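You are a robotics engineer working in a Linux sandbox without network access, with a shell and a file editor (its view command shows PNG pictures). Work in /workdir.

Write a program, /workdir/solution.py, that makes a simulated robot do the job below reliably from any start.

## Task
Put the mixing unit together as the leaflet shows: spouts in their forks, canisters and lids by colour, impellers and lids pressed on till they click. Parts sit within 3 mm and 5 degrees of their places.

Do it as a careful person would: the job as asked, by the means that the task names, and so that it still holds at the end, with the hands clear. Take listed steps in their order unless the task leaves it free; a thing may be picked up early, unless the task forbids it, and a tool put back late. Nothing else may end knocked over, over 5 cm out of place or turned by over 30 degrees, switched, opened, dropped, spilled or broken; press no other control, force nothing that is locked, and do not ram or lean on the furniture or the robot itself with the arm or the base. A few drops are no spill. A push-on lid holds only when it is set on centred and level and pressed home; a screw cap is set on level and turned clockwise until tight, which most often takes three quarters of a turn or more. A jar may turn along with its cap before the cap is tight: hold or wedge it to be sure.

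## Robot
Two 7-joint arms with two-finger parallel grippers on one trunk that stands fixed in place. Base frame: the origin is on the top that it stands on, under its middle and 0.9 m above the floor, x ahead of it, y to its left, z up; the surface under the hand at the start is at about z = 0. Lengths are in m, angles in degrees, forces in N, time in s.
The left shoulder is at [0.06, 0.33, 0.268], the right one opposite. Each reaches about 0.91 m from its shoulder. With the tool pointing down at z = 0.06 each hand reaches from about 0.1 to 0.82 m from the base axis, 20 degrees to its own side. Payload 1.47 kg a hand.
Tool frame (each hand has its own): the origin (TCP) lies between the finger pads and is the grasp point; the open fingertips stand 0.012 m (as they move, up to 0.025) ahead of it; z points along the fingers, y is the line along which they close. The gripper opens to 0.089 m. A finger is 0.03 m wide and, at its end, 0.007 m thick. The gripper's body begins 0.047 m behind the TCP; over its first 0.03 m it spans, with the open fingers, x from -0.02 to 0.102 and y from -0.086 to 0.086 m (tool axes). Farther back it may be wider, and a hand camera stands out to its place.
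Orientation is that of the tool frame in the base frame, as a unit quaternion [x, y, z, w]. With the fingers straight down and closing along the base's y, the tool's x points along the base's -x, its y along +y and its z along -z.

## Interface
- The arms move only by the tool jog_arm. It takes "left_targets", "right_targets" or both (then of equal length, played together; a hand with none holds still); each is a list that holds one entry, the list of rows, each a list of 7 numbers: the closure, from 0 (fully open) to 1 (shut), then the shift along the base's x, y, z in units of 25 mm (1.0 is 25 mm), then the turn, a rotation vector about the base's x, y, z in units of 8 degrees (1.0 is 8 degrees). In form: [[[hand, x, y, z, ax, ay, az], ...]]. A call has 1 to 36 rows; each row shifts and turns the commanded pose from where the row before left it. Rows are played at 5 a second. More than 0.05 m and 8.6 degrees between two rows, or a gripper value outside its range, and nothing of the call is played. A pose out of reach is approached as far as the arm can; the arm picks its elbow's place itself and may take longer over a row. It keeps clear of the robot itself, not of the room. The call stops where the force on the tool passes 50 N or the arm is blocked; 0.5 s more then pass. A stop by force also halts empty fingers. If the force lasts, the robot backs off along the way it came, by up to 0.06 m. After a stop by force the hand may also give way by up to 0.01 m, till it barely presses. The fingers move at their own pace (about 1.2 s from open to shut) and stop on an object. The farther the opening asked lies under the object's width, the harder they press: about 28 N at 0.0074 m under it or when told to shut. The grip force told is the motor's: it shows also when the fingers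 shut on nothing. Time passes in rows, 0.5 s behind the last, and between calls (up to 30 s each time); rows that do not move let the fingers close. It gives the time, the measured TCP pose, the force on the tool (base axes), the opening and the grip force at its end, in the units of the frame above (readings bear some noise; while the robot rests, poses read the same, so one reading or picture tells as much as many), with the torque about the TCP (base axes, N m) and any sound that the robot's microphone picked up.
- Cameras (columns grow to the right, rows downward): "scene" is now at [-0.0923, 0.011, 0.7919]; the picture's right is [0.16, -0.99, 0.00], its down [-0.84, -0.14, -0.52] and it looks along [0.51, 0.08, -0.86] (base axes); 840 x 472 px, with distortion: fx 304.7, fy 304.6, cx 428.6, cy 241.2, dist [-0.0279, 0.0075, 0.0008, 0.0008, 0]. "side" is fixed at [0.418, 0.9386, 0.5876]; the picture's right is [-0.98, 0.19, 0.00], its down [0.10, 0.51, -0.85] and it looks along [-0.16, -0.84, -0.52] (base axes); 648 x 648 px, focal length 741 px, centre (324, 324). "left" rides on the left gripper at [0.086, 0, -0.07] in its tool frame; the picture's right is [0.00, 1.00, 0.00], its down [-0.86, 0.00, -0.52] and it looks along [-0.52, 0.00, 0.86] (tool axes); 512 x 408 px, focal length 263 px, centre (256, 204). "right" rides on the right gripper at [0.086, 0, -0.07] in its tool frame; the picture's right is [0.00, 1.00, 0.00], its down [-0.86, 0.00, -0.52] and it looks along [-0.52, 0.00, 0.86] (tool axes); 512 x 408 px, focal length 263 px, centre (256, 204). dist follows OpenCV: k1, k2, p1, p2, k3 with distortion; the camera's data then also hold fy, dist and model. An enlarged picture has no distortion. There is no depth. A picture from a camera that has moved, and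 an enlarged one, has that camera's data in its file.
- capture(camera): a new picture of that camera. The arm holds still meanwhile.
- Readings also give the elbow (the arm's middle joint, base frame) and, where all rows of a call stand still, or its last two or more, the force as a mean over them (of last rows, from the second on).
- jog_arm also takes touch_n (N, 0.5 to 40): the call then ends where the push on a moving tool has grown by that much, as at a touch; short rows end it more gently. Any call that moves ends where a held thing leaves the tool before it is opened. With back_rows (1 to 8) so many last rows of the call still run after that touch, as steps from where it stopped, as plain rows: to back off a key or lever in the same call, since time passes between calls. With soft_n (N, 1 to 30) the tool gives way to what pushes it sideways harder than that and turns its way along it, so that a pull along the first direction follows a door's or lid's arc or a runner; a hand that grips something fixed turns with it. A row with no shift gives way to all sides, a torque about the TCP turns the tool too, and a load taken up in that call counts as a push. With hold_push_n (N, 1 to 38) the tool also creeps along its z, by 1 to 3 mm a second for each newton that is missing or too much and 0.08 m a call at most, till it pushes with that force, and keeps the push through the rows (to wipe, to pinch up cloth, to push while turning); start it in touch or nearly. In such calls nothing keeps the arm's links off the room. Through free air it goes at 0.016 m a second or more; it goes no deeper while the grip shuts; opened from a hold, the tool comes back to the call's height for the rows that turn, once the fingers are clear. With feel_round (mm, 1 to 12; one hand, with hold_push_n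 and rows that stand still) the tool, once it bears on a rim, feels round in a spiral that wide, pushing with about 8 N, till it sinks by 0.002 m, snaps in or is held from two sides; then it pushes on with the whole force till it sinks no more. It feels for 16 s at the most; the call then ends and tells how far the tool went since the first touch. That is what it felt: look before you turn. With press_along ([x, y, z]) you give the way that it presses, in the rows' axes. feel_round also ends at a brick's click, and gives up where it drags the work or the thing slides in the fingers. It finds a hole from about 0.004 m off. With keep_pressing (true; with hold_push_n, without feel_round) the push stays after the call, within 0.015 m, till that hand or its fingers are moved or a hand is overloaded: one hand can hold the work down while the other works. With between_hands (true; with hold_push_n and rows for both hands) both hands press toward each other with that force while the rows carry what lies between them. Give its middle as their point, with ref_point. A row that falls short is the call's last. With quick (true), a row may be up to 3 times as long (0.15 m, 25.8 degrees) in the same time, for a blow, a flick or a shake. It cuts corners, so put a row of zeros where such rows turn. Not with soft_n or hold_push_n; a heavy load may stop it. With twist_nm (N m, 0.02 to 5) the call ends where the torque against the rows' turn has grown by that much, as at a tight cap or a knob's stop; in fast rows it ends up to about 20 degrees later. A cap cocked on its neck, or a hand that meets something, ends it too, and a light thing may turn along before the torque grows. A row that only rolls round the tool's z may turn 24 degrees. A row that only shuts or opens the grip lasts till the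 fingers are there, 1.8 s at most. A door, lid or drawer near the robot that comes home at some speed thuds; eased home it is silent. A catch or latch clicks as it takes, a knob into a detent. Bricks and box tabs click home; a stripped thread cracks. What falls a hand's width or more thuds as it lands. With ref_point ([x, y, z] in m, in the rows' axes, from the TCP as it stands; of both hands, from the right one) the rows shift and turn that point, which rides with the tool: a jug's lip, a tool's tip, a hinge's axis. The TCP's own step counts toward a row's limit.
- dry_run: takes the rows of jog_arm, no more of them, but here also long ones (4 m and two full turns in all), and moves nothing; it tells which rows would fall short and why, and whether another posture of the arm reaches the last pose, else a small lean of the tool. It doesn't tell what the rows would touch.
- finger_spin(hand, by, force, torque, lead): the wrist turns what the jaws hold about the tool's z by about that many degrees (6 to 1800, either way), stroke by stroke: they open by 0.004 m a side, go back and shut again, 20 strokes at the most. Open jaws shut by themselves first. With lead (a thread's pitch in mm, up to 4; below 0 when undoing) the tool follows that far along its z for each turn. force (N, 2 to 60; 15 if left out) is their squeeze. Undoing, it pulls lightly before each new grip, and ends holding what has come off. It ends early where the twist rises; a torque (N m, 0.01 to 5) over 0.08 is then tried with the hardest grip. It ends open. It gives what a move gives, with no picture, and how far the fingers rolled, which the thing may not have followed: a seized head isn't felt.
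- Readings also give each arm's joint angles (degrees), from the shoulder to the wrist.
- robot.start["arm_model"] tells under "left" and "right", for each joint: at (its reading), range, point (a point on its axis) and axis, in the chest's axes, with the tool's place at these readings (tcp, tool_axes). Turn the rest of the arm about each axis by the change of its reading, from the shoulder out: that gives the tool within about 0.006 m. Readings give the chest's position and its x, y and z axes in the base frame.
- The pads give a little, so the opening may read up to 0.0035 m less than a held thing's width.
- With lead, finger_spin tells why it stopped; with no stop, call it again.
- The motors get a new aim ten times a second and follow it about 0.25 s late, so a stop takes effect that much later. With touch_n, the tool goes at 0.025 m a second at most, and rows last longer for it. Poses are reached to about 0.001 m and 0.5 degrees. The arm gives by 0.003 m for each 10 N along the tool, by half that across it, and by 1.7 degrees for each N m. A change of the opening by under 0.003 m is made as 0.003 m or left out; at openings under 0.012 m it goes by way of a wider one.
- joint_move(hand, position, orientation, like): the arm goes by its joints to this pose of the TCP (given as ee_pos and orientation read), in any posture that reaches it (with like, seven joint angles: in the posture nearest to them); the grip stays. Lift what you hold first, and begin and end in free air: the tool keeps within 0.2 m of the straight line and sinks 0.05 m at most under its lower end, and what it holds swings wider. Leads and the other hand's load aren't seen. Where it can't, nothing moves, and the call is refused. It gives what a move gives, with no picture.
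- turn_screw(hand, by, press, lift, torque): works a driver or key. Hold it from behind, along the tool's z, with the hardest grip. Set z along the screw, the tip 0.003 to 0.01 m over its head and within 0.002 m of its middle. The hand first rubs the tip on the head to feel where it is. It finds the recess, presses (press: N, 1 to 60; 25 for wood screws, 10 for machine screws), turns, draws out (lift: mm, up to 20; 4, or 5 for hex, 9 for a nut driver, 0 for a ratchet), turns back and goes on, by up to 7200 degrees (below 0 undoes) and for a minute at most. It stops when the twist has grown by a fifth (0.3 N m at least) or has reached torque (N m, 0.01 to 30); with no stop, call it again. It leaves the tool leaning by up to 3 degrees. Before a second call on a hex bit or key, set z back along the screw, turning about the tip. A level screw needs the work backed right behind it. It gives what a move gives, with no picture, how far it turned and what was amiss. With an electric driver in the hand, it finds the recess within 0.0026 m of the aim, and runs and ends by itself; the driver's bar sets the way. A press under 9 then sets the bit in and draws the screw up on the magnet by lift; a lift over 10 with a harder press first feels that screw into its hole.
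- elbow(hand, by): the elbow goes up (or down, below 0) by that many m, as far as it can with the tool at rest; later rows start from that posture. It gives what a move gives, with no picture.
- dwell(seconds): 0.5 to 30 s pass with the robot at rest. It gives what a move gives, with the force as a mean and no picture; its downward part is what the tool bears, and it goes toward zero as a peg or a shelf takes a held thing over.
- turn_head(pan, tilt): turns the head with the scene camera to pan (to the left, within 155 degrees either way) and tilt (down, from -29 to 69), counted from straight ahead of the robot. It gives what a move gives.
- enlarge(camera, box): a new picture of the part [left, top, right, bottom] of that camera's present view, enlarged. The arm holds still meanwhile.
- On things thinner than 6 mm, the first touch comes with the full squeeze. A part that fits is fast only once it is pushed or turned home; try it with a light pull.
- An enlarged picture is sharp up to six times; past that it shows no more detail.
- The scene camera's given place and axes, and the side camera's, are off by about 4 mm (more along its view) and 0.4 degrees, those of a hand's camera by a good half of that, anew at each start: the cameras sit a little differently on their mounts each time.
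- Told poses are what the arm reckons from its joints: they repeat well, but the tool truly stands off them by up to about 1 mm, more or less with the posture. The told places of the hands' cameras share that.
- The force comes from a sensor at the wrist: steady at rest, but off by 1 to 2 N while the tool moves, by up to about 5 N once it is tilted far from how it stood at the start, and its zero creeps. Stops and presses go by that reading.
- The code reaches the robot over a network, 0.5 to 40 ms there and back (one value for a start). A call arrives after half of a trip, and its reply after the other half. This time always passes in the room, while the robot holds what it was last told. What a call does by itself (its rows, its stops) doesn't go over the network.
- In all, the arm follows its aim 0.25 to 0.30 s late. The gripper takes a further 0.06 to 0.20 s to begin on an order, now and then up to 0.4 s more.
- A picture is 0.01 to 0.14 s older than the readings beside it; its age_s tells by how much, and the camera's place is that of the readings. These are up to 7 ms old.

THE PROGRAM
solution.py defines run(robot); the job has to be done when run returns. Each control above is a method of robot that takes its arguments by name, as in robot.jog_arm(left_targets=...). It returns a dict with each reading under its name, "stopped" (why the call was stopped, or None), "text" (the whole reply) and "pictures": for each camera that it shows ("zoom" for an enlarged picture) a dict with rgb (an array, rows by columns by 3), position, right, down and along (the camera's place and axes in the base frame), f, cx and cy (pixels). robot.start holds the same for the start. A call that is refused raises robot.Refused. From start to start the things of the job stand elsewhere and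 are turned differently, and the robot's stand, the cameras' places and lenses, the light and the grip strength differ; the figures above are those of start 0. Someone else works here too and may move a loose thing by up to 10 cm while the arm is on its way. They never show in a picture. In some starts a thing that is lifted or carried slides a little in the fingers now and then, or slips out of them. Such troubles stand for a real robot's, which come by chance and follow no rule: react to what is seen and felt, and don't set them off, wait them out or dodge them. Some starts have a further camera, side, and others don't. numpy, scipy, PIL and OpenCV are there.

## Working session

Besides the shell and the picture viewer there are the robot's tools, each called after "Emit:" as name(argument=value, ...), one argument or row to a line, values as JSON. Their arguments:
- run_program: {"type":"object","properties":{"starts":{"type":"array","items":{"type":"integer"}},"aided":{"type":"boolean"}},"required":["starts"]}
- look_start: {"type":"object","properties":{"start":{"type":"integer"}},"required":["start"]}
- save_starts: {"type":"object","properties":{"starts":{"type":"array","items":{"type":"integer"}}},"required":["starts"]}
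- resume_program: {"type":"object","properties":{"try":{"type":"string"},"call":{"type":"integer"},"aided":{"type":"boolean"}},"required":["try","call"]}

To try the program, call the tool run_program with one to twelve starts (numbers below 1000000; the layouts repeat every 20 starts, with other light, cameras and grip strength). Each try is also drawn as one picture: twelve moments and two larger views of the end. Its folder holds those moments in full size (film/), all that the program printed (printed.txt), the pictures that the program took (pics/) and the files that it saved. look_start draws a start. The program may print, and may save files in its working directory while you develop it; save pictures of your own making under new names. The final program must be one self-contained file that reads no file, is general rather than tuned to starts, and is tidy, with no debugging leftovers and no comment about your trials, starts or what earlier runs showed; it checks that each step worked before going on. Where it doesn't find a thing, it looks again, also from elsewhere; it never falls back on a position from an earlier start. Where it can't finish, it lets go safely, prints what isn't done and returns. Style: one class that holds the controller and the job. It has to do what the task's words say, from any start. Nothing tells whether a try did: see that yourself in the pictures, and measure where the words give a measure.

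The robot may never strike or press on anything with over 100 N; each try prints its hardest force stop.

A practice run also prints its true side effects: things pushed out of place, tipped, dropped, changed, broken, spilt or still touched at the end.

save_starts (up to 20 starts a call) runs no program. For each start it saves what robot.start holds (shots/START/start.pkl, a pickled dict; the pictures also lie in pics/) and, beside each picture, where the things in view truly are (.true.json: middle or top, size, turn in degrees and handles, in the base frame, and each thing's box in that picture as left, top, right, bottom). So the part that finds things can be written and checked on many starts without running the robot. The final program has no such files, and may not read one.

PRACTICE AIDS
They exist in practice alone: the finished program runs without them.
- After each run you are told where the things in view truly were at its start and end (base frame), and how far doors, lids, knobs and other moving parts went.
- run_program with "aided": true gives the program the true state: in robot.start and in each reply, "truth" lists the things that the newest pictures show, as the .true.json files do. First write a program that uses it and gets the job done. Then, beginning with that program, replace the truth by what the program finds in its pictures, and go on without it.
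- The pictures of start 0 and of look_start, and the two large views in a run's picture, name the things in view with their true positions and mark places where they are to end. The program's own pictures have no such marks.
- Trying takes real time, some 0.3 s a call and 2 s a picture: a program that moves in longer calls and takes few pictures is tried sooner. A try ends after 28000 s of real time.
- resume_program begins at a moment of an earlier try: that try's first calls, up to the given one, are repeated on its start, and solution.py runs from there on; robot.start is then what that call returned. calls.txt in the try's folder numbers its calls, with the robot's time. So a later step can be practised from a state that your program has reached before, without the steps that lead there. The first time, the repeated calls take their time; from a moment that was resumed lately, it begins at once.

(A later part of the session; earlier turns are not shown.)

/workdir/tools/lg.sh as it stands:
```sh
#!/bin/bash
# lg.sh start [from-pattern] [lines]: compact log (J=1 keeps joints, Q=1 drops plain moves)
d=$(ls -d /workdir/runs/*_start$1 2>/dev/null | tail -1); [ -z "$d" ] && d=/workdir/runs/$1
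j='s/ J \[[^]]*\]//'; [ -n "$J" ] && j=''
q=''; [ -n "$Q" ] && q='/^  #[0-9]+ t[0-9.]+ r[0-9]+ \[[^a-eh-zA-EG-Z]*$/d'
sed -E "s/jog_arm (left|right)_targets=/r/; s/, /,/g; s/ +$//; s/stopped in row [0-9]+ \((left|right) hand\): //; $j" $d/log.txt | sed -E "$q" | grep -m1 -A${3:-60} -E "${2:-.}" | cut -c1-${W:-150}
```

Emit:
run_program(
  starts=[40,41,43,44,46,47,48,50,51,53,58,59],
)

```text
start 40: the program ran to its end; ended at 313 s after 145 calls; force stops 0; side effects: none; picture: runs/021_start40/film.png
truly, at the start (base frame, m): mixer chassis middle [0.222, 0.113, 0.063], turned 101.0 degrees; mixer drip pan middle [0.195, 0.36, 0.014], turned -90.0 degrees; blue whipper chamber middle [0.204, -0.08, 0.025], turned -90.0 degrees; white mixer funnel middle [0.293, -0.075, 0.023], turned -90.0 degrees; black steam cover middle [0.38, -0.075, 0.012], turned -90.0 degrees; green tea canister middle [0.306, 0.367, 0.039], turned 83.0 degrees; blue whipper chamber middle [0.204, -0.165, 0.025], turned -90.0 degrees; white mixer funnel middle [0.293, -0.162, 0.023], turned -90.0 degrees; black steam cover middle [0.38, -0.162, 0.012], turned -90.0 degrees; brown coffee canister middle [0.331, 0.293, 0.039], turned -90.0 degrees; red impeller middle [0.212, -0.255, 0.015], turned -45.0 degrees; green canister lid middle [0.36, -0.25, 0.012], turned -90.0 degrees; red impeller middle [0.265, -0.247, 0.015], turned -90.0 degrees; brown canister lid middle [0.317, 0.456, 0.012], turned 77.0 degrees; mixing unit leaflet middle [0.555, -0.18, 0.133], turned -90.0 degrees; yellow draining tray middle [0.28, -0.16, 0.006], turned -90.0 degrees
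truly, at the end (base frame, m): mixer chassis middle [0.222, 0.113, 0.063], turned 101.0 degrees; mixer drip pan middle [0.197, 0.066, 0.135], turned 169.0 degrees; blue whipper chamber middle [0.204, -0.08, 0.025], turned -90.0 degrees; white mixer funnel middle [0.293, -0.075, 0.023], turned -90.0 degrees; black steam cover middle [0.38, -0.075, 0.012], turned -90.0 degrees; green tea canister middle [0.306, 0.367, 0.039], turned 83.0 degrees; blue whipper chamber middle [0.204, -0.165, 0.025], turned -90.0 degrees; white mixer funnel middle [0.293, -0.162, 0.023], turned -90.0 degrees; black steam cover middle [0.38, -0.162, 0.012], turned -90.0 degrees; brown coffee canister middle [0.331, 0.293, 0.039], turned -90.0 degrees; red impeller middle [0.212, -0.255, 0.015], turned -45.0 degrees; green canister lid middle [0.36, -0.25, 0.012], turned -90.0 degrees; red impeller middle [0.265, -0.247, 0.015], turned -90.0 degrees; brown canister lid middle [0.317, 0.456, 0.012], turned 77.0 degrees; chai jug middle [0.25, 0.691, 0.05], turned 90.0 degrees; sugar cube middle [0.243, 0.836, 0.01], turned 90.0 degrees
pan: it slipped out of the fingers
pan: it is not to be seen
pan: it is not to be seen
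pan: it is not to be seen
Not mounted: pan, tea impeller, coffee impeller, tea chamber, coffee chamber, tea funnel, coffee funnel, tea cover, coffee cover, tea canister, coffee canister, tea lid, coffee lid

start 41: the program ran to its end; ended at 267 s after 167 calls; force stops 0; side effects: none; picture: runs/021_start41/film.png
truly, at the start (base frame, m): mixer chassis middle [0.32, 0.06, 0.063], turned -90.0 degrees; mixer drip pan middle [0.245, 0.31, 0.014], turned -90.0 degrees; blue whipper chamber middle [0.254, -0.13, 0.025], turned -90.0 degrees; white mixer funnel middle [0.343, -0.125, 0.023], turned -90.0 degrees; black steam cover middle [0.429, -0.112, 0.012], turned -27.0 degrees; green tea canister middle [0.381, 0.33, 0.039], turned -90.0 degrees; blue whipper chamber middle [0.231, -0.196, 0.025], turned 85.0 degrees; white mixer funnel middle [0.334, -0.22, 0.023], turned -2.0 degrees; black steam cover middle [0.43, -0.212, 0.012], turned -90.0 degrees; brown coffee canister middle [0.381, 0.243, 0.039], turned -90.0 degrees; red impeller middle [0.199, -0.3, 0.015], turned -113.0 degrees; green canister lid middle [0.41, -0.3, 0.012], turned -90.0 degrees; red impeller middle [0.319, -0.312, 0.015], turned 11.0 degrees; brown canister lid middle [0.366, 0.423, 0.012], turned 117.0 degrees; samosa middle [0.57, 0.115, 0.032], turned 90.0 degrees; mixing unit leaflet middle [0.605, -0.23, 0.133], turned -90.0 degrees
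truly, at the end (base frame, m): mixer chassis middle [0.32, 0.06, 0.063], turned -90.0 degrees; mixer drip pan middle [0.231, 0.06, 0.018], turned 90.0 degrees; blue whipper chamber middle [0.282, 0.11, 0.061], turned -90.0 degrees; white mixer funnel middle [0.343, -0.125, 0.023], turned -90.0 degrees; black steam cover middle [0.429, -0.112, 0.012], turned -27.0 degrees; green tea canister middle [0.381, 0.33, 0.039], turned -90.0 degrees; blue whipper chamber middle [0.3, 0.325, 0.025], turned 69.0 degrees; white mixer funnel middle [0.334, -0.22, 0.023], turned -2.0 degrees; black steam cover middle [0.43, -0.212, 0.012], turned -90.0 degrees; brown coffee canister middle [0.381, 0.243, 0.039], turned -90.0 degrees; red impeller middle [0.302, 0.01, 0.059], turned 67.0 degrees; green canister lid middle [0.41, -0.3, 0.012], turned -90.0 degrees; red impeller middle [0.302, 0.11, 0.059], turned -169.0 degrees; brown canister lid middle [0.366, 0.423, 0.012], turned 117.0 degrees; chai jug middle [0.3, 0.641, 0.05], turned 90.0 degrees; sugar cube middle [0.293, 0.786, 0.01], turned 90.0 degrees
coffee chamber: the arm fell short
coffee chamber: the arm fell short
coffee chamber: it has turned in the fingers
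coffee chamber: it has turned in the fingers
Not mounted: coffee chamber, tea funnel, coffee funnel, tea cover, coffee cover, tea canister, coffee canister, tea lid, coffee lid

start 43: the program ran to its end; ended at 155 s after 71 calls; force stops 0; side effects: none; picture: runs/021_start43/film.png
truly, at the start (base frame, m): mixer chassis middle [0.32, 0.21, 0.063], turned -90.0 degrees; mixer drip pan middle [0.258, 0.562, 0.014], turned -180.0 degrees; blue whipper chamber middle [0.254, 0.02, 0.025], turned -90.0 degrees; white mixer funnel middle [0.363, 0.041, 0.023], turned -50.0 degrees; black steam cover middle [0.452, 0.019, 0.013], turned -39.0 degrees; green tea canister middle [0.381, 0.48, 0.039], turned -90.0 degrees; blue whipper chamber middle [0.254, -0.065, 0.025], turned -90.0 degrees; white mixer funnel middle [0.343, -0.062, 0.023], turned -90.0 degrees; black steam cover middle [0.43, -0.062, 0.012], turned -90.0 degrees; brown coffee canister middle [0.381, 0.393, 0.039], turned -90.0 degrees; red impeller middle [0.207, -0.164, 0.015], turned -89.0 degrees; green canister lid middle [0.41, -0.15, 0.012], turned -90.0 degrees; red impeller middle [0.316, -0.131, 0.015], turned -130.0 degrees; brown canister lid middle [0.412, 0.578, 0.012], turned 100.0 degrees; chutney bowl middle [0.59, 0.44, 0.019], turned 180.0 degrees; yellow canister tray middle [0.33, 0.48, 0.006], turned -90.0 degrees
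truly, at the end (base frame, m): mixer chassis middle [0.32, 0.21, 0.063], turned -90.0 degrees; mixer drip pan middle [0.258, 0.562, 0.014], turned -180.0 degrees; blue whipper chamber middle [0.254, 0.02, 0.025], turned -90.0 degrees; white mixer funnel middle [0.363, 0.041, 0.023], turned -50.0 degrees; black steam cover middle [0.452, 0.019, 0.013], turned -39.0 degrees; green tea canister middle [0.381, 0.48, 0.039], turned -90.0 degrees; blue whipper chamber middle [0.254, -0.065, 0.025], turned -90.0 degrees; white mixer funnel middle [0.343, -0.062, 0.023], turned -90.0 degrees; black steam cover middle [0.43, -0.062, 0.012], turned -90.0 degrees; brown coffee canister middle [0.381, 0.393, 0.039], turned -90.0 degrees; red impeller middle [0.207, -0.164, 0.015], turned -89.0 degrees; green canister lid middle [0.41, -0.15, 0.012], turned -90.0 degrees; red impeller middle [0.316, -0.131, 0.015], turned -130.0 degrees; brown canister lid middle [0.412, 0.578, 0.012], turned 100.0 degrees; chai jug middle [0.3, 0.791, 0.05], turned 90.0 degrees; yellow canister tray middle [0.33, 0.48, 0.006], turned -90.0 degrees
pan: it is not to be seen
pan: it is not to be seen
pan: it is not to be seen
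pan: it is not to be seen
Not mounted: pan, tea impeller, coffee impeller, tea chamber, coffee chamber, tea funnel, coffee funnel, tea cover, coffee cover, tea canister, coffee canister, tea lid, coffee lid

start 44: the program ran to its end; ended at 531 s after 350 calls; force stops 0; side effects: none; picture: runs/021_start44/film.png
truly, at the start (base frame, m): mixer chassis middle [0.27, 0.11, 0.063], turned -90.0 degrees; mixer drip pan middle [0.195, 0.36, 0.014], turned -90.0 degrees; blue whipper chamber middle [0.202, -0.075, 0.025], turned 170.0 degrees; white mixer funnel middle [0.293, -0.075, 0.023], turned -90.0 degrees; black steam cover middle [0.38, -0.075, 0.012], turned -90.0 degrees; green tea canister middle [0.335, 0.378, 0.039], turned 106.0 degrees; blue whipper chamber middle [0.204, -0.165, 0.025], turned -90.0 degrees; white mixer funnel middle [0.293, -0.162, 0.023], turned -90.0 degrees; black steam cover middle [0.38, -0.162, 0.012], turned -90.0 degrees; brown coffee canister middle [0.331, 0.293, 0.039], turned -90.0 degrees; red impeller middle [0.19, -0.247, 0.015], turned -90.0 degrees; green canister lid middle [0.36, -0.25, 0.012], turned -90.0 degrees; red impeller middle [0.265, -0.247, 0.015], turned -90.0 degrees; brown canister lid middle [0.355, 0.467, 0.012], turned -90.0 degrees; mixing unit leaflet middle [0.555, -0.18, 0.133], turned -90.0 degrees; yellow draining tray middle [0.28, -0.16, 0.006], turned -90.0 degrees
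truly, at the end (base frame, m): mixer chassis middle [0.27, 0.11, 0.063], turned -90.0 degrees; mixer drip pan middle [0.182, 0.109, 0.018], turned 90.0 degrees; blue whipper chamber middle [0.232, 0.061, 0.061], turned -90.0 degrees; white mixer funnel middle [0.253, 0.06, 0.093], turned 70.0 degrees; black steam cover middle [0.253, 0.16, 0.114], turned 61.0 degrees; green tea canister middle [0.31, 0.16, 0.151], turned -90.0 degrees; blue whipper chamber middle [0.232, 0.16, 0.061], turned -90.0 degrees; white mixer funnel middle [0.253, 0.16, 0.093], turned 91.0 degrees; black steam cover middle [0.254, 0.06, 0.114], turned 90.0 degrees; brown coffee canister middle [0.31, 0.06, 0.151], turned -90.0 degrees; red impeller middle [0.252, 0.06, 0.059], turned 90.0 degrees; green canister lid middle [0.334, 0.16, 0.188], turned 90.0 degrees; red impeller middle [0.252, 0.16, 0.059], turned 179.0 degrees; brown canister lid middle [0.28, 0.4, 0.012], turned -180.0 degrees; chai jug middle [0.25, 0.691, 0.05], turned 90.0 degrees; sugar cube middle [0.243, 0.836, 0.01], turned 90.0 degrees
coffee lid: it does not go onto its seat
coffee lid: it does not go onto its seat
coffee lid: it does not go onto its seat
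coffee lid: it does not go onto its seat
Not mounted: coffee lid

start 46: the program ran to its end; ended at 359 s after 226 calls; force stops 0; side effects: none; picture: runs/021_start46/film.png
truly, at the start (base frame, m): mixer chassis middle [0.27, 0.06, 0.063], turned -90.0 degrees; mixer drip pan middle [0.196, 0.374, 0.014], turned -70.0 degrees; blue whipper chamber middle [0.15, -0.117, 0.025], turned -125.0 degrees; white mixer funnel middle [0.293, -0.125, 0.023], turned -90.0 degrees; black steam cover middle [0.368, -0.137, 0.012], turned -91.0 degrees; green tea canister middle [0.331, 0.33, 0.039], turned -90.0 degrees; blue whipper chamber middle [0.182, -0.217, 0.025], turned -68.0 degrees; white mixer funnel middle [0.293, -0.212, 0.023], turned -90.0 degrees; black steam cover middle [0.38, -0.212, 0.012], turned -90.0 degrees; brown coffee canister middle [0.331, 0.243, 0.039], turned -90.0 degrees; red impeller middle [0.205, -0.307, 0.015], turned -173.0 degrees; green canister lid middle [0.341, -0.3, 0.012], turned -3.0 degrees; red impeller middle [0.265, -0.297, 0.015], turned -90.0 degrees; brown canister lid middle [0.355, 0.417, 0.012], turned -90.0 degrees; mixing unit leaflet middle [0.555, -0.23, 0.133], turned -90.0 degrees; samosa middle [0.52, 0.115, 0.032], turned 90.0 degrees
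truly, at the end (base frame, m): mixer chassis middle [0.27, 0.06, 0.063], turned -90.0 degrees; mixer drip pan middle [0.183, 0.061, 0.018], turned -90.0 degrees; blue whipper chamber middle [0.15, -0.117, 0.025], turned -125.0 degrees; white mixer funnel middle [0.293, -0.125, 0.023], turned -90.0 degrees; black steam cover middle [0.368, -0.137, 0.012], turned -91.0 degrees; green tea canister middle [0.331, 0.33, 0.039], turned -90.0 degrees; blue whipper chamber middle [0.268, 0.403, 0.025], turned 10.0 degrees; white mixer funnel middle [0.293, -0.212, 0.023], turned -90.0 degrees; black steam cover middle [0.38, -0.212, 0.012], turned -90.0 degrees; brown coffee canister middle [0.331, 0.243, 0.039], turned -90.0 degrees; red impeller middle [0.252, 0.11, 0.059], turned -17.0 degrees; green canister lid middle [0.341, -0.3, 0.012], turned -3.0 degrees; red impeller middle [0.252, 0.01, 0.059], turned -158.0 degrees; brown canister lid middle [0.355, 0.417, 0.012], turned -90.0 degrees; chai jug middle [0.25, 0.641, 0.05], turned 90.0 degrees; sugar bowl middle [0.23, 0.8, 0.019], turned 90.0 degrees
pan: it does not go onto its seat
tea impeller: it does not go onto its seat
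tea impeller: it is not where it was
coffee impeller: the fingers did not close on it
tea chamber: it has turned in the fingers
tea chamber: it has turned in the fingers
tea chamber: it has turned in the fingers
tea chamber: it has turned in the fingers
Not mounted: tea chamber, coffee chamber, tea funnel, coffee funnel, tea cover, coffee cover, tea canister, coffee canister, tea lid, coffee lid

start 47: the program ran to its end; ended at 262 s after 157 calls; force stops 0; side effects: none; picture: runs/021_start47/film.png
truly, at the start (base frame, m): mixer chassis middle [0.27, 0.11, 0.063], turned -90.0 degrees; mixer drip pan middle [0.197, 0.404, 0.014], turned -85.0 degrees; blue whipper chamber middle [0.204, -0.08, 0.025], turned -90.0 degrees; white mixer funnel middle [0.293, -0.075, 0.023], turned -90.0 degrees; black steam cover middle [0.392, -0.059, 0.012], turned 166.0 degrees; green tea canister middle [0.331, 0.38, 0.039], turned -90.0 degrees; blue whipper chamber middle [0.204, -0.165, 0.025], turned -90.0 degrees; white mixer funnel middle [0.293, -0.162, 0.023], turned -90.0 degrees; black steam cover middle [0.38, -0.162, 0.012], turned -90.0 degrees; brown coffee canister middle [0.331, 0.293, 0.039], turned -90.0 degrees; red impeller middle [0.151, -0.254, 0.015], turned -95.0 degrees; green canister lid middle [0.36, -0.25, 0.012], turned -90.0 degrees; red impeller middle [0.265, -0.247, 0.015], turned -90.0 degrees; brown canister lid middle [0.326, 0.467, 0.012], turned -165.0 degrees; mixing unit leaflet middle [0.555, -0.18, 0.133], turned -90.0 degrees; yellow draining tray middle [0.28, -0.16, 0.006], turned -90.0 degrees
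truly, at the end (base frame, m): mixer chassis middle [0.27, 0.11, 0.063], turned -90.0 degrees; mixer drip pan middle [0.182, 0.109, 0.018], turned 90.0 degrees; blue whipper chamber middle [0.204, -0.08, 0.025], turned -90.0 degrees; white mixer funnel middle [0.293, -0.075, 0.023], turned -90.0 degrees; black steam cover middle [0.392, -0.059, 0.012], turned 166.0 degrees; green tea canister middle [0.331, 0.38, 0.039], turned -90.0 degrees; blue whipper chamber middle [0.204, -0.165, 0.025], turned -90.0 degrees; white mixer funnel middle [0.293, -0.162, 0.023], turned -90.0 degrees; black steam cover middle [0.38, -0.162, 0.012], turned -90.0 degrees; brown coffee canister middle [0.331, 0.293, 0.039], turned -90.0 degrees; red impeller middle [0.173, -0.123, 0.015], turned 146.0 degrees; green canister lid middle [0.36, -0.25, 0.012], turned -90.0 degrees; red impeller middle [0.252, 0.16, 0.059], turned 180.0 degrees; brown canister lid middle [0.326, 0.467, 0.012], turned -165.0 degrees; chai jug middle [0.25, 0.691, 0.05], turned 90.0 degrees; sugar cube middle [0.243, 0.836, 0.01], turned 90.0 degrees
coffee impeller: it does not go onto its seat
coffee impeller: it does not go onto its seat
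coffee impeller: it does not go onto its seat
coffee impeller: it does not go onto its seat
Not mounted: coffee impeller, tea chamber, coffee chamber, tea funnel, coffee funnel, tea cover, coffee cover, tea canister, coffee canister, tea lid, coffee lid

start 48: the program ran to its end; ended at 499 s after 352 calls; force stops 0; side effects: none; picture: runs/021_start48/film.png
truly, at the start (base frame, m): mixer chassis middle [0.32, 0.16, 0.063], turned -90.0 degrees; mixer drip pan middle [0.245, 0.41, 0.014], turned -90.0 degrees; blue whipper chamber middle [0.244, -0.009, 0.025], turned -125.0 degrees; white mixer funnel middle [0.355, -0.013, 0.023], turned 105.0 degrees; black steam cover middle [0.43, -0.025, 0.012], turned -90.0 degrees; green tea canister middle [0.381, 0.43, 0.039], turned -90.0 degrees; blue whipper chamber middle [0.254, -0.115, 0.025], turned -90.0 degrees; white mixer funnel middle [0.343, -0.112, 0.023], turned -90.0 degrees; black steam cover middle [0.43, -0.112, 0.012], turned -90.0 degrees; brown coffee canister middle [0.381, 0.343, 0.039], turned -90.0 degrees; red impeller middle [0.239, -0.175, 0.015], turned -45.0 degrees; green canister lid middle [0.41, -0.2, 0.012], turned -90.0 degrees; red impeller middle [0.315, -0.197, 0.015], turned -90.0 degrees; brown canister lid middle [0.405, 0.517, 0.012], turned -90.0 degrees; samosa middle [0.57, 0.215, 0.032], turned 90.0 degrees; yellow canister tray middle [0.33, 0.43, 0.006], turned -90.0 degrees
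truly, at the end (base frame, m): mixer chassis middle [0.32, 0.16, 0.063], turned -90.0 degrees; mixer drip pan middle [0.233, 0.159, 0.018], turned -90.0 degrees; blue whipper chamber middle [0.282, 0.11, 0.061], turned -90.0 degrees; white mixer funnel middle [0.303, 0.11, 0.093], turned 156.0 degrees; black steam cover middle [0.302, 0.209, 0.114], turned 90.0 degrees; green tea canister middle [0.36, 0.211, 0.151], turned -90.0 degrees; blue whipper chamber middle [0.282, 0.21, 0.061], turned -90.0 degrees; white mixer funnel middle [0.303, 0.209, 0.093], turned -16.0 degrees; black steam cover middle [0.303, 0.111, 0.114], turned 90.0 degrees; brown coffee canister middle [0.36, 0.111, 0.151], turned -90.0 degrees; red impeller middle [0.302, 0.11, 0.059], turned 85.0 degrees; green canister lid middle [0.384, 0.211, 0.188], turned 90.0 degrees; red impeller middle [0.302, 0.21, 0.059], turned 90.0 degrees; brown canister lid middle [0.262, 0.437, 0.012], turned 180.0 degrees; chai jug middle [0.3, 0.741, 0.05], turned 90.0 degrees; sugar cube middle [0.293, 0.886, 0.01], turned 90.0 degrees
coffee lid: it does not go onto its seat
coffee lid: it does not go onto its seat
coffee lid: it does not go onto its seat
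coffee lid: it does not go onto its seat
Not mounted: coffee lid

start 50: the program ran to its end; ended at 390 s after 254 calls; force stops 0; side effects: none; picture: runs/021_start50/film.png
truly, at the start (base frame, m): mixer chassis middle [0.27, 0.16, 0.063], turned -90.0 degrees; mixer drip pan middle [0.195, 0.41, 0.014], turned -90.0 degrees; blue whipper chamber middle [0.162, -0.032, 0.025], turned -107.0 degrees; white mixer funnel middle [0.293, -0.025, 0.023], turned -90.0 degrees; black steam cover middle [0.393, -0.007, 0.012], turned 135.0 degrees; green tea canister middle [0.33, 0.43, 0.039], turned -90.0 degrees; blue whipper chamber middle [0.204, -0.115, 0.025], turned -90.0 degrees; white mixer funnel middle [0.293, -0.112, 0.023], turned -90.0 degrees; black steam cover middle [0.399, -0.115, 0.012], turned 74.0 degrees; brown coffee canister middle [0.331, 0.343, 0.039], turned -90.0 degrees; red impeller middle [0.176, -0.183, 0.015], turned -138.0 degrees; green canister lid middle [0.36, -0.2, 0.012], turned -90.0 degrees; red impeller middle [0.25, -0.199, 0.015], turned -99.0 degrees; brown canister lid middle [0.247, 0.525, 0.012], turned -91.0 degrees; mixing unit leaflet middle [0.555, -0.13, 0.133], turned -90.0 degrees; yellow draining tray middle [0.28, -0.11, 0.006], turned -90.0 degrees
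truly, at the end (base frame, m): mixer chassis middle [0.27, 0.16, 0.063], turned -90.0 degrees; mixer drip pan middle [0.183, 0.159, 0.018], turned 90.0 degrees; blue whipper chamber middle [0.232, 0.209, 0.061], turned -90.0 degrees; white mixer funnel middle [0.253, 0.109, 0.093], turned 71.0 degrees; black steam cover middle [0.393, -0.007, 0.012], turned 135.0 degrees; green tea canister middle [0.33, 0.43, 0.039], turned -90.0 degrees; blue whipper chamber middle [0.232, 0.109, 0.061], turned -90.0 degrees; white mixer funnel middle [0.253, 0.209, 0.093], turned 108.0 degrees; black steam cover middle [0.353, 0.512, 0.012], turned 165.0 degrees; brown coffee canister middle [0.331, 0.343, 0.039], turned -90.0 degrees; red impeller middle [0.252, 0.11, 0.059], turned 52.0 degrees; green canister lid middle [0.36, -0.2, 0.012], turned -90.0 degrees; red impeller middle [0.252, 0.21, 0.059], turned 72.0 degrees; brown canister lid middle [0.247, 0.525, 0.012], turned -91.0 degrees; chai jug middle [0.25, 0.741, 0.05], turned 90.0 degrees; chai glass middle [0.476, 0.676, 0.048], turned 90.0 degrees
tea cover: it does not go onto its seat
tea cover: it does not go onto its seat
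tea cover: it does not go onto its seat
tea cover: it does not go onto its seat
Not mounted: tea cover, coffee cover, tea canister, coffee canister, tea lid, coffee lid

start 51: the program ran to its end; ended at 508 s after 343 calls; force stops 0; side effects: none; picture: runs/021_start51/film.png
truly, at the start (base frame, m): mixer chassis middle [0.32, 0.06, 0.063], turned -90.0 degrees; mixer drip pan middle [0.245, 0.31, 0.014], turned -90.0 degrees; blue whipper chamber middle [0.217, -0.127, 0.025], turned 9.0 degrees; white mixer funnel middle [0.343, -0.125, 0.023], turned -90.0 degrees; black steam cover middle [0.43, -0.125, 0.012], turned -90.0 degrees; green tea canister middle [0.381, 0.33, 0.039], turned -90.0 degrees; blue whipper chamber middle [0.254, -0.215, 0.025], turned -90.0 degrees; white mixer funnel middle [0.343, -0.212, 0.023], turned -90.0 degrees; black steam cover middle [0.43, -0.212, 0.012], turned -90.0 degrees; brown coffee canister middle [0.381, 0.243, 0.039], turned -90.0 degrees; red impeller middle [0.23, -0.289, 0.015], turned 54.0 degrees; green canister lid middle [0.41, -0.3, 0.012], turned -90.0 degrees; red impeller middle [0.299, -0.284, 0.015], turned -152.0 degrees; brown canister lid middle [0.405, 0.417, 0.012], turned -90.0 degrees; mixing unit leaflet middle [0.605, -0.23, 0.133], turned -90.0 degrees; yellow draining tray middle [0.33, -0.21, 0.006], turned -90.0 degrees
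truly, at the end (base frame, m): mixer chassis middle [0.32, 0.06, 0.063], turned -90.0 degrees; mixer drip pan middle [0.232, 0.059, 0.018], turned 90.0 degrees; blue whipper chamber middle [0.282, 0.111, 0.061], turned -90.0 degrees; white mixer funnel middle [0.303, 0.011, 0.093], turned 70.0 degrees; black steam cover middle [0.303, 0.111, 0.114], turned 70.0 degrees; green tea canister middle [0.359, 0.111, 0.151], turned -90.0 degrees; blue whipper chamber middle [0.282, 0.011, 0.061], turned -90.0 degrees; white mixer funnel middle [0.303, 0.111, 0.093], turned 91.0 degrees; black steam cover middle [0.303, 0.012, 0.114], turned 90.0 degrees; brown coffee canister middle [0.36, 0.01, 0.151], turned -90.0 degrees; red impeller middle [0.302, 0.11, 0.059], turned -136.0 degrees; green canister lid middle [0.384, 0.111, 0.188], turned 90.0 degrees; red impeller middle [0.302, 0.01, 0.059], turned 27.0 degrees; brown canister lid middle [0.281, 0.388, 0.012], turned -150.0 degrees; chai jug middle [0.3, 0.641, 0.05], turned 90.0 degrees; sugar cube middle [0.293, 0.786, 0.01], turned 90.0 degrees
coffee lid: it does not go onto its seat
coffee lid: it does not go onto its seat
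coffee lid: it does not go onto its seat
coffee lid: it does not go onto its seat
Not mounted: coffee lid

start 53: the program ran to its end; ended at 540 s after 391 calls; force stops 0; side effects: none; picture: runs/021_start53/film.png
truly, at the start (base frame, m): mixer chassis middle [0.27, 0.06, 0.063], turned -90.0 degrees; mixer drip pan middle [0.166, 0.308, 0.014], turned 87.0 degrees; blue whipper chamber middle [0.176, -0.107, 0.025], turned -114.0 degrees; white mixer funnel middle [0.293, -0.125, 0.023], turned -90.0 degrees; black steam cover middle [0.38, -0.125, 0.012], turned -90.0 degrees; green tea canister middle [0.331, 0.33, 0.039], turned -90.0 degrees; blue whipper chamber middle [0.204, -0.215, 0.025], turned -90.0 degrees; white mixer funnel middle [0.293, -0.212, 0.023], turned -90.0 degrees; black steam cover middle [0.38, -0.212, 0.012], turned -90.0 degrees; brown coffee canister middle [0.331, 0.243, 0.039], turned -90.0 degrees; red impeller middle [0.152, -0.297, 0.015], turned -61.0 degrees; green canister lid middle [0.36, -0.3, 0.012], turned -90.0 degrees; red impeller middle [0.24, -0.292, 0.015], turned 165.0 degrees; brown canister lid middle [0.277, 0.417, 0.012], turned -51.0 degrees; mixing unit leaflet middle [0.555, -0.23, 0.133], turned -90.0 degrees; yellow draining tray middle [0.28, -0.21, 0.006], turned -90.0 degrees
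truly, at the end (base frame, m): mixer chassis middle [0.27, 0.06, 0.063], turned -90.0 degrees; mixer drip pan middle [0.182, 0.061, 0.018], turned 90.0 degrees; blue whipper chamber middle [0.231, 0.011, 0.061], turned -90.0 degrees; white mixer funnel middle [0.252, 0.01, 0.093], turned -30.0 degrees; black steam cover middle [0.25, 0.11, 0.114], turned 70.0 degrees; green tea canister middle [0.31, 0.111, 0.151], turned -90.0 degrees; blue whipper chamber middle [0.231, 0.11, 0.061], turned -90.0 degrees; white mixer funnel middle [0.251, 0.11, 0.093], turned 90.0 degrees; black steam cover middle [0.251, 0.011, 0.114], turned 40.0 degrees; brown coffee canister middle [0.309, 0.01, 0.151], turned -89.0 degrees; red impeller middle [0.252, 0.01, 0.059], turned -180.0 degrees; green canister lid middle [0.334, 0.111, 0.188], turned 90.0 degrees; red impeller middle [0.252, 0.11, 0.059], turned -36.0 degrees; brown canister lid middle [0.285, 0.389, 0.012], turned -149.0 degrees; chai jug middle [0.25, 0.641, 0.05], turned 90.0 degrees; sugar cube middle [0.243, 0.786, 0.01], turned 90.0 degrees
tea impeller: the arm fell short
coffee lid: it does not go onto its seat
coffee lid: it does not go onto its seat
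coffee lid: it does not go onto its seat
coffee lid: it does not go onto its seat
Not mounted: coffee lid

start 58: the program ran to its end; ended at 164 s after 70 calls; force stops 0; side effects: none; picture: runs/021_start58/film.png
truly, at the start (base frame, m): mixer chassis middle [0.27, 0.11, 0.063], turned -90.0 degrees; mixer drip pan middle [0.195, 0.36, 0.014], turned -90.0 degrees; blue whipper chamber middle [0.204, -0.08, 0.025], turned -90.0 degrees; white mixer funnel middle [0.293, -0.075, 0.023], turned -90.0 degrees; black steam cover middle [0.38, -0.075, 0.012], turned -90.0 degrees; green tea canister middle [0.33, 0.38, 0.039], turned -90.0 degrees; blue whipper chamber middle [0.204, -0.165, 0.025], turned -90.0 degrees; white mixer funnel middle [0.301, -0.148, 0.023], turned 173.0 degrees; black steam cover middle [0.396, -0.157, 0.012], turned 122.0 degrees; brown coffee canister middle [0.356, 0.297, 0.039], turned 92.0 degrees; red impeller middle [0.172, -0.248, 0.015], turned -75.0 degrees; green canister lid middle [0.36, -0.25, 0.012], turned -90.0 degrees; red impeller middle [0.25, -0.262, 0.015], turned -53.0 degrees; brown canister lid middle [0.355, 0.467, 0.012], turned -90.0 degrees; mixing unit leaflet middle [0.555, -0.18, 0.133], turned -90.0 degrees; yellow draining tray middle [0.28, -0.16, 0.006], turned -90.0 degrees
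truly, at the end (base frame, m): mixer chassis middle [0.27, 0.11, 0.063], turned -90.0 degrees; mixer drip pan middle [0.195, 0.36, 0.014], turned -90.0 degrees; blue whipper chamber middle [0.204, -0.08, 0.025], turned -90.0 degrees; white mixer funnel middle [0.293, -0.075, 0.023], turned -90.0 degrees; black steam cover middle [0.38, -0.075, 0.012], turned -90.0 degrees; green tea canister middle [0.33, 0.38, 0.039], turned -90.0 degrees; blue whipper chamber middle [0.204, -0.165, 0.025], turned -90.0 degrees; white mixer funnel middle [0.301, -0.148, 0.023], turned 173.0 degrees; black steam cover middle [0.396, -0.157, 0.012], turned 122.0 degrees; brown coffee canister middle [0.356, 0.297, 0.039], turned 92.0 degrees; red impeller middle [0.172, -0.248, 0.015], turned -75.0 degrees; green canister lid middle [0.36, -0.25, 0.012], turned -90.0 degrees; red impeller middle [0.25, -0.262, 0.015], turned -53.0 degrees; brown canister lid middle [0.355, 0.467, 0.012], turned -90.0 degrees; chai jug middle [0.25, 0.691, 0.05], turned 90.0 degrees; sugar cube middle [0.243, 0.836, 0.01], turned 90.0 degrees
pan: it is not to be seen
pan: it is not to be seen
pan: it is not to be seen
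pan: it is not to be seen
Not mounted: pan, tea impeller, coffee impeller, tea chamber, coffee chamber, tea funnel, coffee funnel, tea cover, coffee cover, tea canister, coffee canister, tea lid, coffee lid

start 59: the program ran to its end; ended at 174 s after 260 calls; force stops 0; side effects: mx impeller0 is still touched; picture: runs/021_start59/film.png
truly, at the start (base frame, m): mixer chassis middle [0.27, 0.06, 0.063], turned -90.0 degrees; mixer drip pan middle [0.185, 0.377, 0.014], turned -97.0 degrees; blue whipper chamber middle [0.194, -0.118, 0.025], turned -36.0 degrees; white mixer funnel middle [0.293, -0.125, 0.023], turned -90.0 degrees; black steam cover middle [0.393, -0.122, 0.012], turned 173.0 degrees; green tea canister middle [0.331, 0.33, 0.039], turned -90.0 degrees; blue whipper chamber middle [0.204, -0.215, 0.025], turned -90.0 degrees; white mixer funnel middle [0.293, -0.212, 0.023], turned -90.0 degrees; black steam cover middle [0.384, -0.229, 0.012], turned 84.0 degrees; brown coffee canister middle [0.331, 0.243, 0.039], turned -90.0 degrees; red impeller middle [0.15, -0.273, 0.015], turned 136.0 degrees; green canister lid middle [0.36, -0.3, 0.012], turned -90.0 degrees; red impeller middle [0.232, -0.306, 0.015], turned -66.0 degrees; brown canister lid middle [0.316, 0.431, 0.012], turned 81.0 degrees; mixing unit leaflet middle [0.555, -0.23, 0.133], turned -90.0 degrees; yellow draining tray middle [0.28, -0.21, 0.006], turned -90.0 degrees
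truly, at the end (base frame, m): mixer chassis middle [0.27, 0.06, 0.063], turned -90.0 degrees; mixer drip pan middle [0.182, 0.059, 0.018], turned 90.0 degrees; blue whipper chamber middle [0.194, -0.118, 0.025], turned -36.0 degrees; white mixer funnel middle [0.293, -0.125, 0.023], turned -90.0 degrees; black steam cover middle [0.393, -0.122, 0.012], turned 173.0 degrees; green tea canister middle [0.331, 0.33, 0.039], turned -90.0 degrees; blue whipper chamber middle [0.204, -0.215, 0.025], turned -90.0 degrees; white mixer funnel middle [0.293, -0.212, 0.023], turned -90.0 degrees; black steam cover middle [0.384, -0.229, 0.012], turned 84.0 degrees; brown coffee canister middle [0.331, 0.243, 0.039], turned -90.0 degrees; red impeller middle [0.15, -0.272, 0.022], turned 136.0 degrees; green canister lid middle [0.36, -0.3, 0.012], turned -90.0 degrees; red impeller middle [0.252, 0.11, 0.059], turned 104.0 degrees; brown canister lid middle [0.316, 0.431, 0.012], turned 81.0 degrees; yellow draining tray middle [0.28, -0.21, 0.006], turned -90.0 degrees; chai jug middle [0.25, 0.641, 0.05], turned 90.0 degrees
coffee impeller: the arm fell short
coffee impeller: there is no place to set it down
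coffee impeller: the arm fell short
coffee impeller: there is no place to set it down
Not mounted: coffee impeller, tea chamber, coffee chamber, tea funnel, coffee funnel, tea cover, coffee cover, tea canister, coffee canister, tea lid, coffee lid
CRASH
```

```bash
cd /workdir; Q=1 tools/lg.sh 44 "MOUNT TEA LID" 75
```

```text
MOUNT TEA LID left
 take tea lid left
 plan tea lid left
    pick right (359.9,-250.7,32.5 h-0.2 t0.0) polar [  0.31  14.82 -15.  ]
  #268 pic 65 right f524
    reg tea lid 0.99 d [-0.1 1.0 1.5 0.1 0.1 0.4]
  #269 t433.7 r15 touch_n=5 [359.8,-249.8,35.0] F [-0.2,0.0,0.4] g 0.0659
  #271 pic 66 right f400
    reg tea lid 0.88 d [-0.0 0.2 0.2 0.0 -0.2 -0.0]
 bring tea lid right
  #275 pic 67 right f269
    reg tea lid 0.75 d [0.9 0.3 -0.2 -0.1 -0.0 -0.1]
    reg tea canister 0.80 d [0.8 1.2 0.2 0.0 -0.0 0.2]
  #277 pic 68 right f395
    reg tea lid 0.76 d [0.3 0.1 0.3 -0.2 -0.1 0.2]
    reg tea canister 0.80 d [-0.3 0.2 0.2 -0.0 -0.0 -0.1]
 insert tea lid right
  #278 t446.2 r5 touch_n=4 [335.3,160.8,212.3] F [-0.2,-0.5,1.1] g 0.0541 TOUCH
    height 2.19
 let_go  right
 check tea lid right
  #282 pic 69 right f481
    reg tea lid 0.99 d [-0.2 -0.2 2.1 -0.1 -0.0 0.1]
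 press tea lid right
  #285 t453.0 r4 touch_n=3 [334.5,159.5,220.7] F [0.1,-0.1,1.0] g 0.0 TOUCH
  #289 t456.0 r1 [334.3,159.9,219.1] F [-2.8,-6.4,21.7] g 0.0  {'heard': 'snap'}
    proud -0.87
MOUNT COFFEE LID right
 take coffee lid right
 plan coffee lid right
    pick left (354.3,469.9,32.5 h-0.3 t0.0) polar [  0.33  25.42 -25.69]
  #296 pic 70 left f518
    reg coffee lid 0.94 d [-0.5 -2.4 -0.3 0.2 -2.0 0.3]
  #297 t473.5 r16 touch_n=5 [353.2,467.0,31.9] F [-0.1,0.8,0.8] g 0.0656
  #299 pic 71 left f399
    reg coffee lid 0.62 d [-1.5 0.3 -0.0 0.0 0.1 0.1]
 bring coffee lid left
  #303 pic 72 left f269
    reg coffee lid 0.73 d [-1.8 -1.9 -0.5 0.0 -0.2 -0.1]
    reg coffee canister 0.75 d [-1.0 -1.1 0.1 -0.0 -0.0 0.3]
  #305 pic 73 left f402
    reg coffee lid 0.55 d [0.0 -0.0 -0.1 -0.1 -0.3 0.1]
    reg coffee canister 0.59 d [0.6 0.2 0.0 -0.0 0.0 -0.3]
 insert coffee lid left
  #306 t486.7 r5 touch_n=4 [330.6,60.0,215.5] F [-0.7,0.8,1.4] g 0.0541 TOUCH
 !! it does not go onto its seat
 recover coffee lid left
MOUNT COFFEE LID left
 bring coffee lid left
  #314 pic 74 left f269
    reg coffee lid 0.70 d [-0.0 -0.0 0.2 -0.0 0.3 -0.1]
    reg coffee canister 0.77 d [-0.5 0.1 0.1 -0.0 -0.0 0.1]
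  #316 pic 75 left f402
    reg coffee lid 0.53 d [-0.1 0.0 -0.2 0.0 -0.1 -0.0]
    reg coffee canister 0.62 d [0.1 -0.0 0.0 -0.0 0.0 -0.1]
 insert coffee lid left
  #317 t495.1 r5 touch_n=4 [330.8,60.9,215.5] F [-0.3,1.2,1.7] g 0.0541 TOUCH
 !! it does not go onto its seat
 recover coffee lid left
MOUNT COFFEE LID left
 bring coffee lid left
  #325 pic 76 left f269
    reg coffee lid 0.71 d [-0.1 0.0 0.2 0.0 -0.0 -0.0]
    reg coffee canister 0.72 d [-0.1 0.1 0.1 -0.0 -0.0 0.2]
  #327 pic 77 left f404
    reg coffee lid 0.57 d [0.0 -0.1 0.0 -0.1 -0.1 0.2]
    reg coffee canister 0.57 d [-0.0 0.0 0.0 -0.0 0.0 -0.1]
 insert coffee lid left
  #328 t503.6 r5 touch_n=4 [331.4,60.0,215.3] F [-0.3,1.3,1.0] g 0.0541 TOUCH
 !! it does not go onto its seat
 recover coffee lid left
MOUNT COFFEE LID left
 bring coffee lid left
  #336 pic 78 left f269
    reg coffee lid 0.73 d [0.0 0.1 -0.0 0.0 0.1 -0.2]
    reg coffee canister 0.75 d [-0.0 -0.0 0.1 -0.0 0.0 0.2]
```

```bash
cd /workdir/tools; cat show.py; python show.py 3 1.0 44:70,71,73 48:71,72,74; ./lg.sh 48 "MOUNT COFFEE LID" 28 | grep "pic\|reg\|TOUCH"
```

```text
from lib import *
# show.py cols scale run:k[,k..] ...   (overlay of fitted things; suffix r = raw)
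ims=[];labs=[]
for a in sys.argv[3:]:
    r,ks=a.split(':')
    for k in ks.split(','):
        v,T,m=runview(r,int(k.rstrip('r')))
        F={n:(s,p) for n,s,p in m['fits']} if not k.endswith('r') else {}
        ims.append(overlay(v,[(THINGS[n].model,p) for n,(s,p) in F.items()],float(sys.argv[2]),450)); labs.append(f"{r}:{k} {m['step']}")
mont(ims,int(sys.argv[1]),'/workdir/tmp/m.png',1,labs)
    pick left (405.0,519.5,32.5 h-0.1 t0.0) polar [  0.39  28.79 -28.94]
  #302 pic 70 left f521
    reg coffee lid 0.96 d [-2.4 -1.1 -2.8 0.1 -0.9 -0.0]
  #305 pic 71 left f398
    reg coffee lid 0.62 d [-0.0 0.5 2.3 -0.2 -1.4 -0.2]
  #309 pic 72 left f269
    reg coffee lid 0.55 d [-1.2 -1.5 0.2 -0.1 0.3 -0.2]
    reg coffee canister 0.70 d [-0.1 -0.4 0.1 -0.0 -0.0 -0.4]
  #311 pic 73 left f392
    reg coffee lid 0.44 d [-0.4 -0.1 -0.2 0.0 -0.1 -0.0]
    reg coffee canister 0.43 d [-0.1 -0.1 0.2 -0.0 -0.0 -0.2]
  #312 t456.6 r4 touch_n=4 [383.8,111.0,212.9] F [-0.3,0.2,1.2] g 0.054 TOUCH
```

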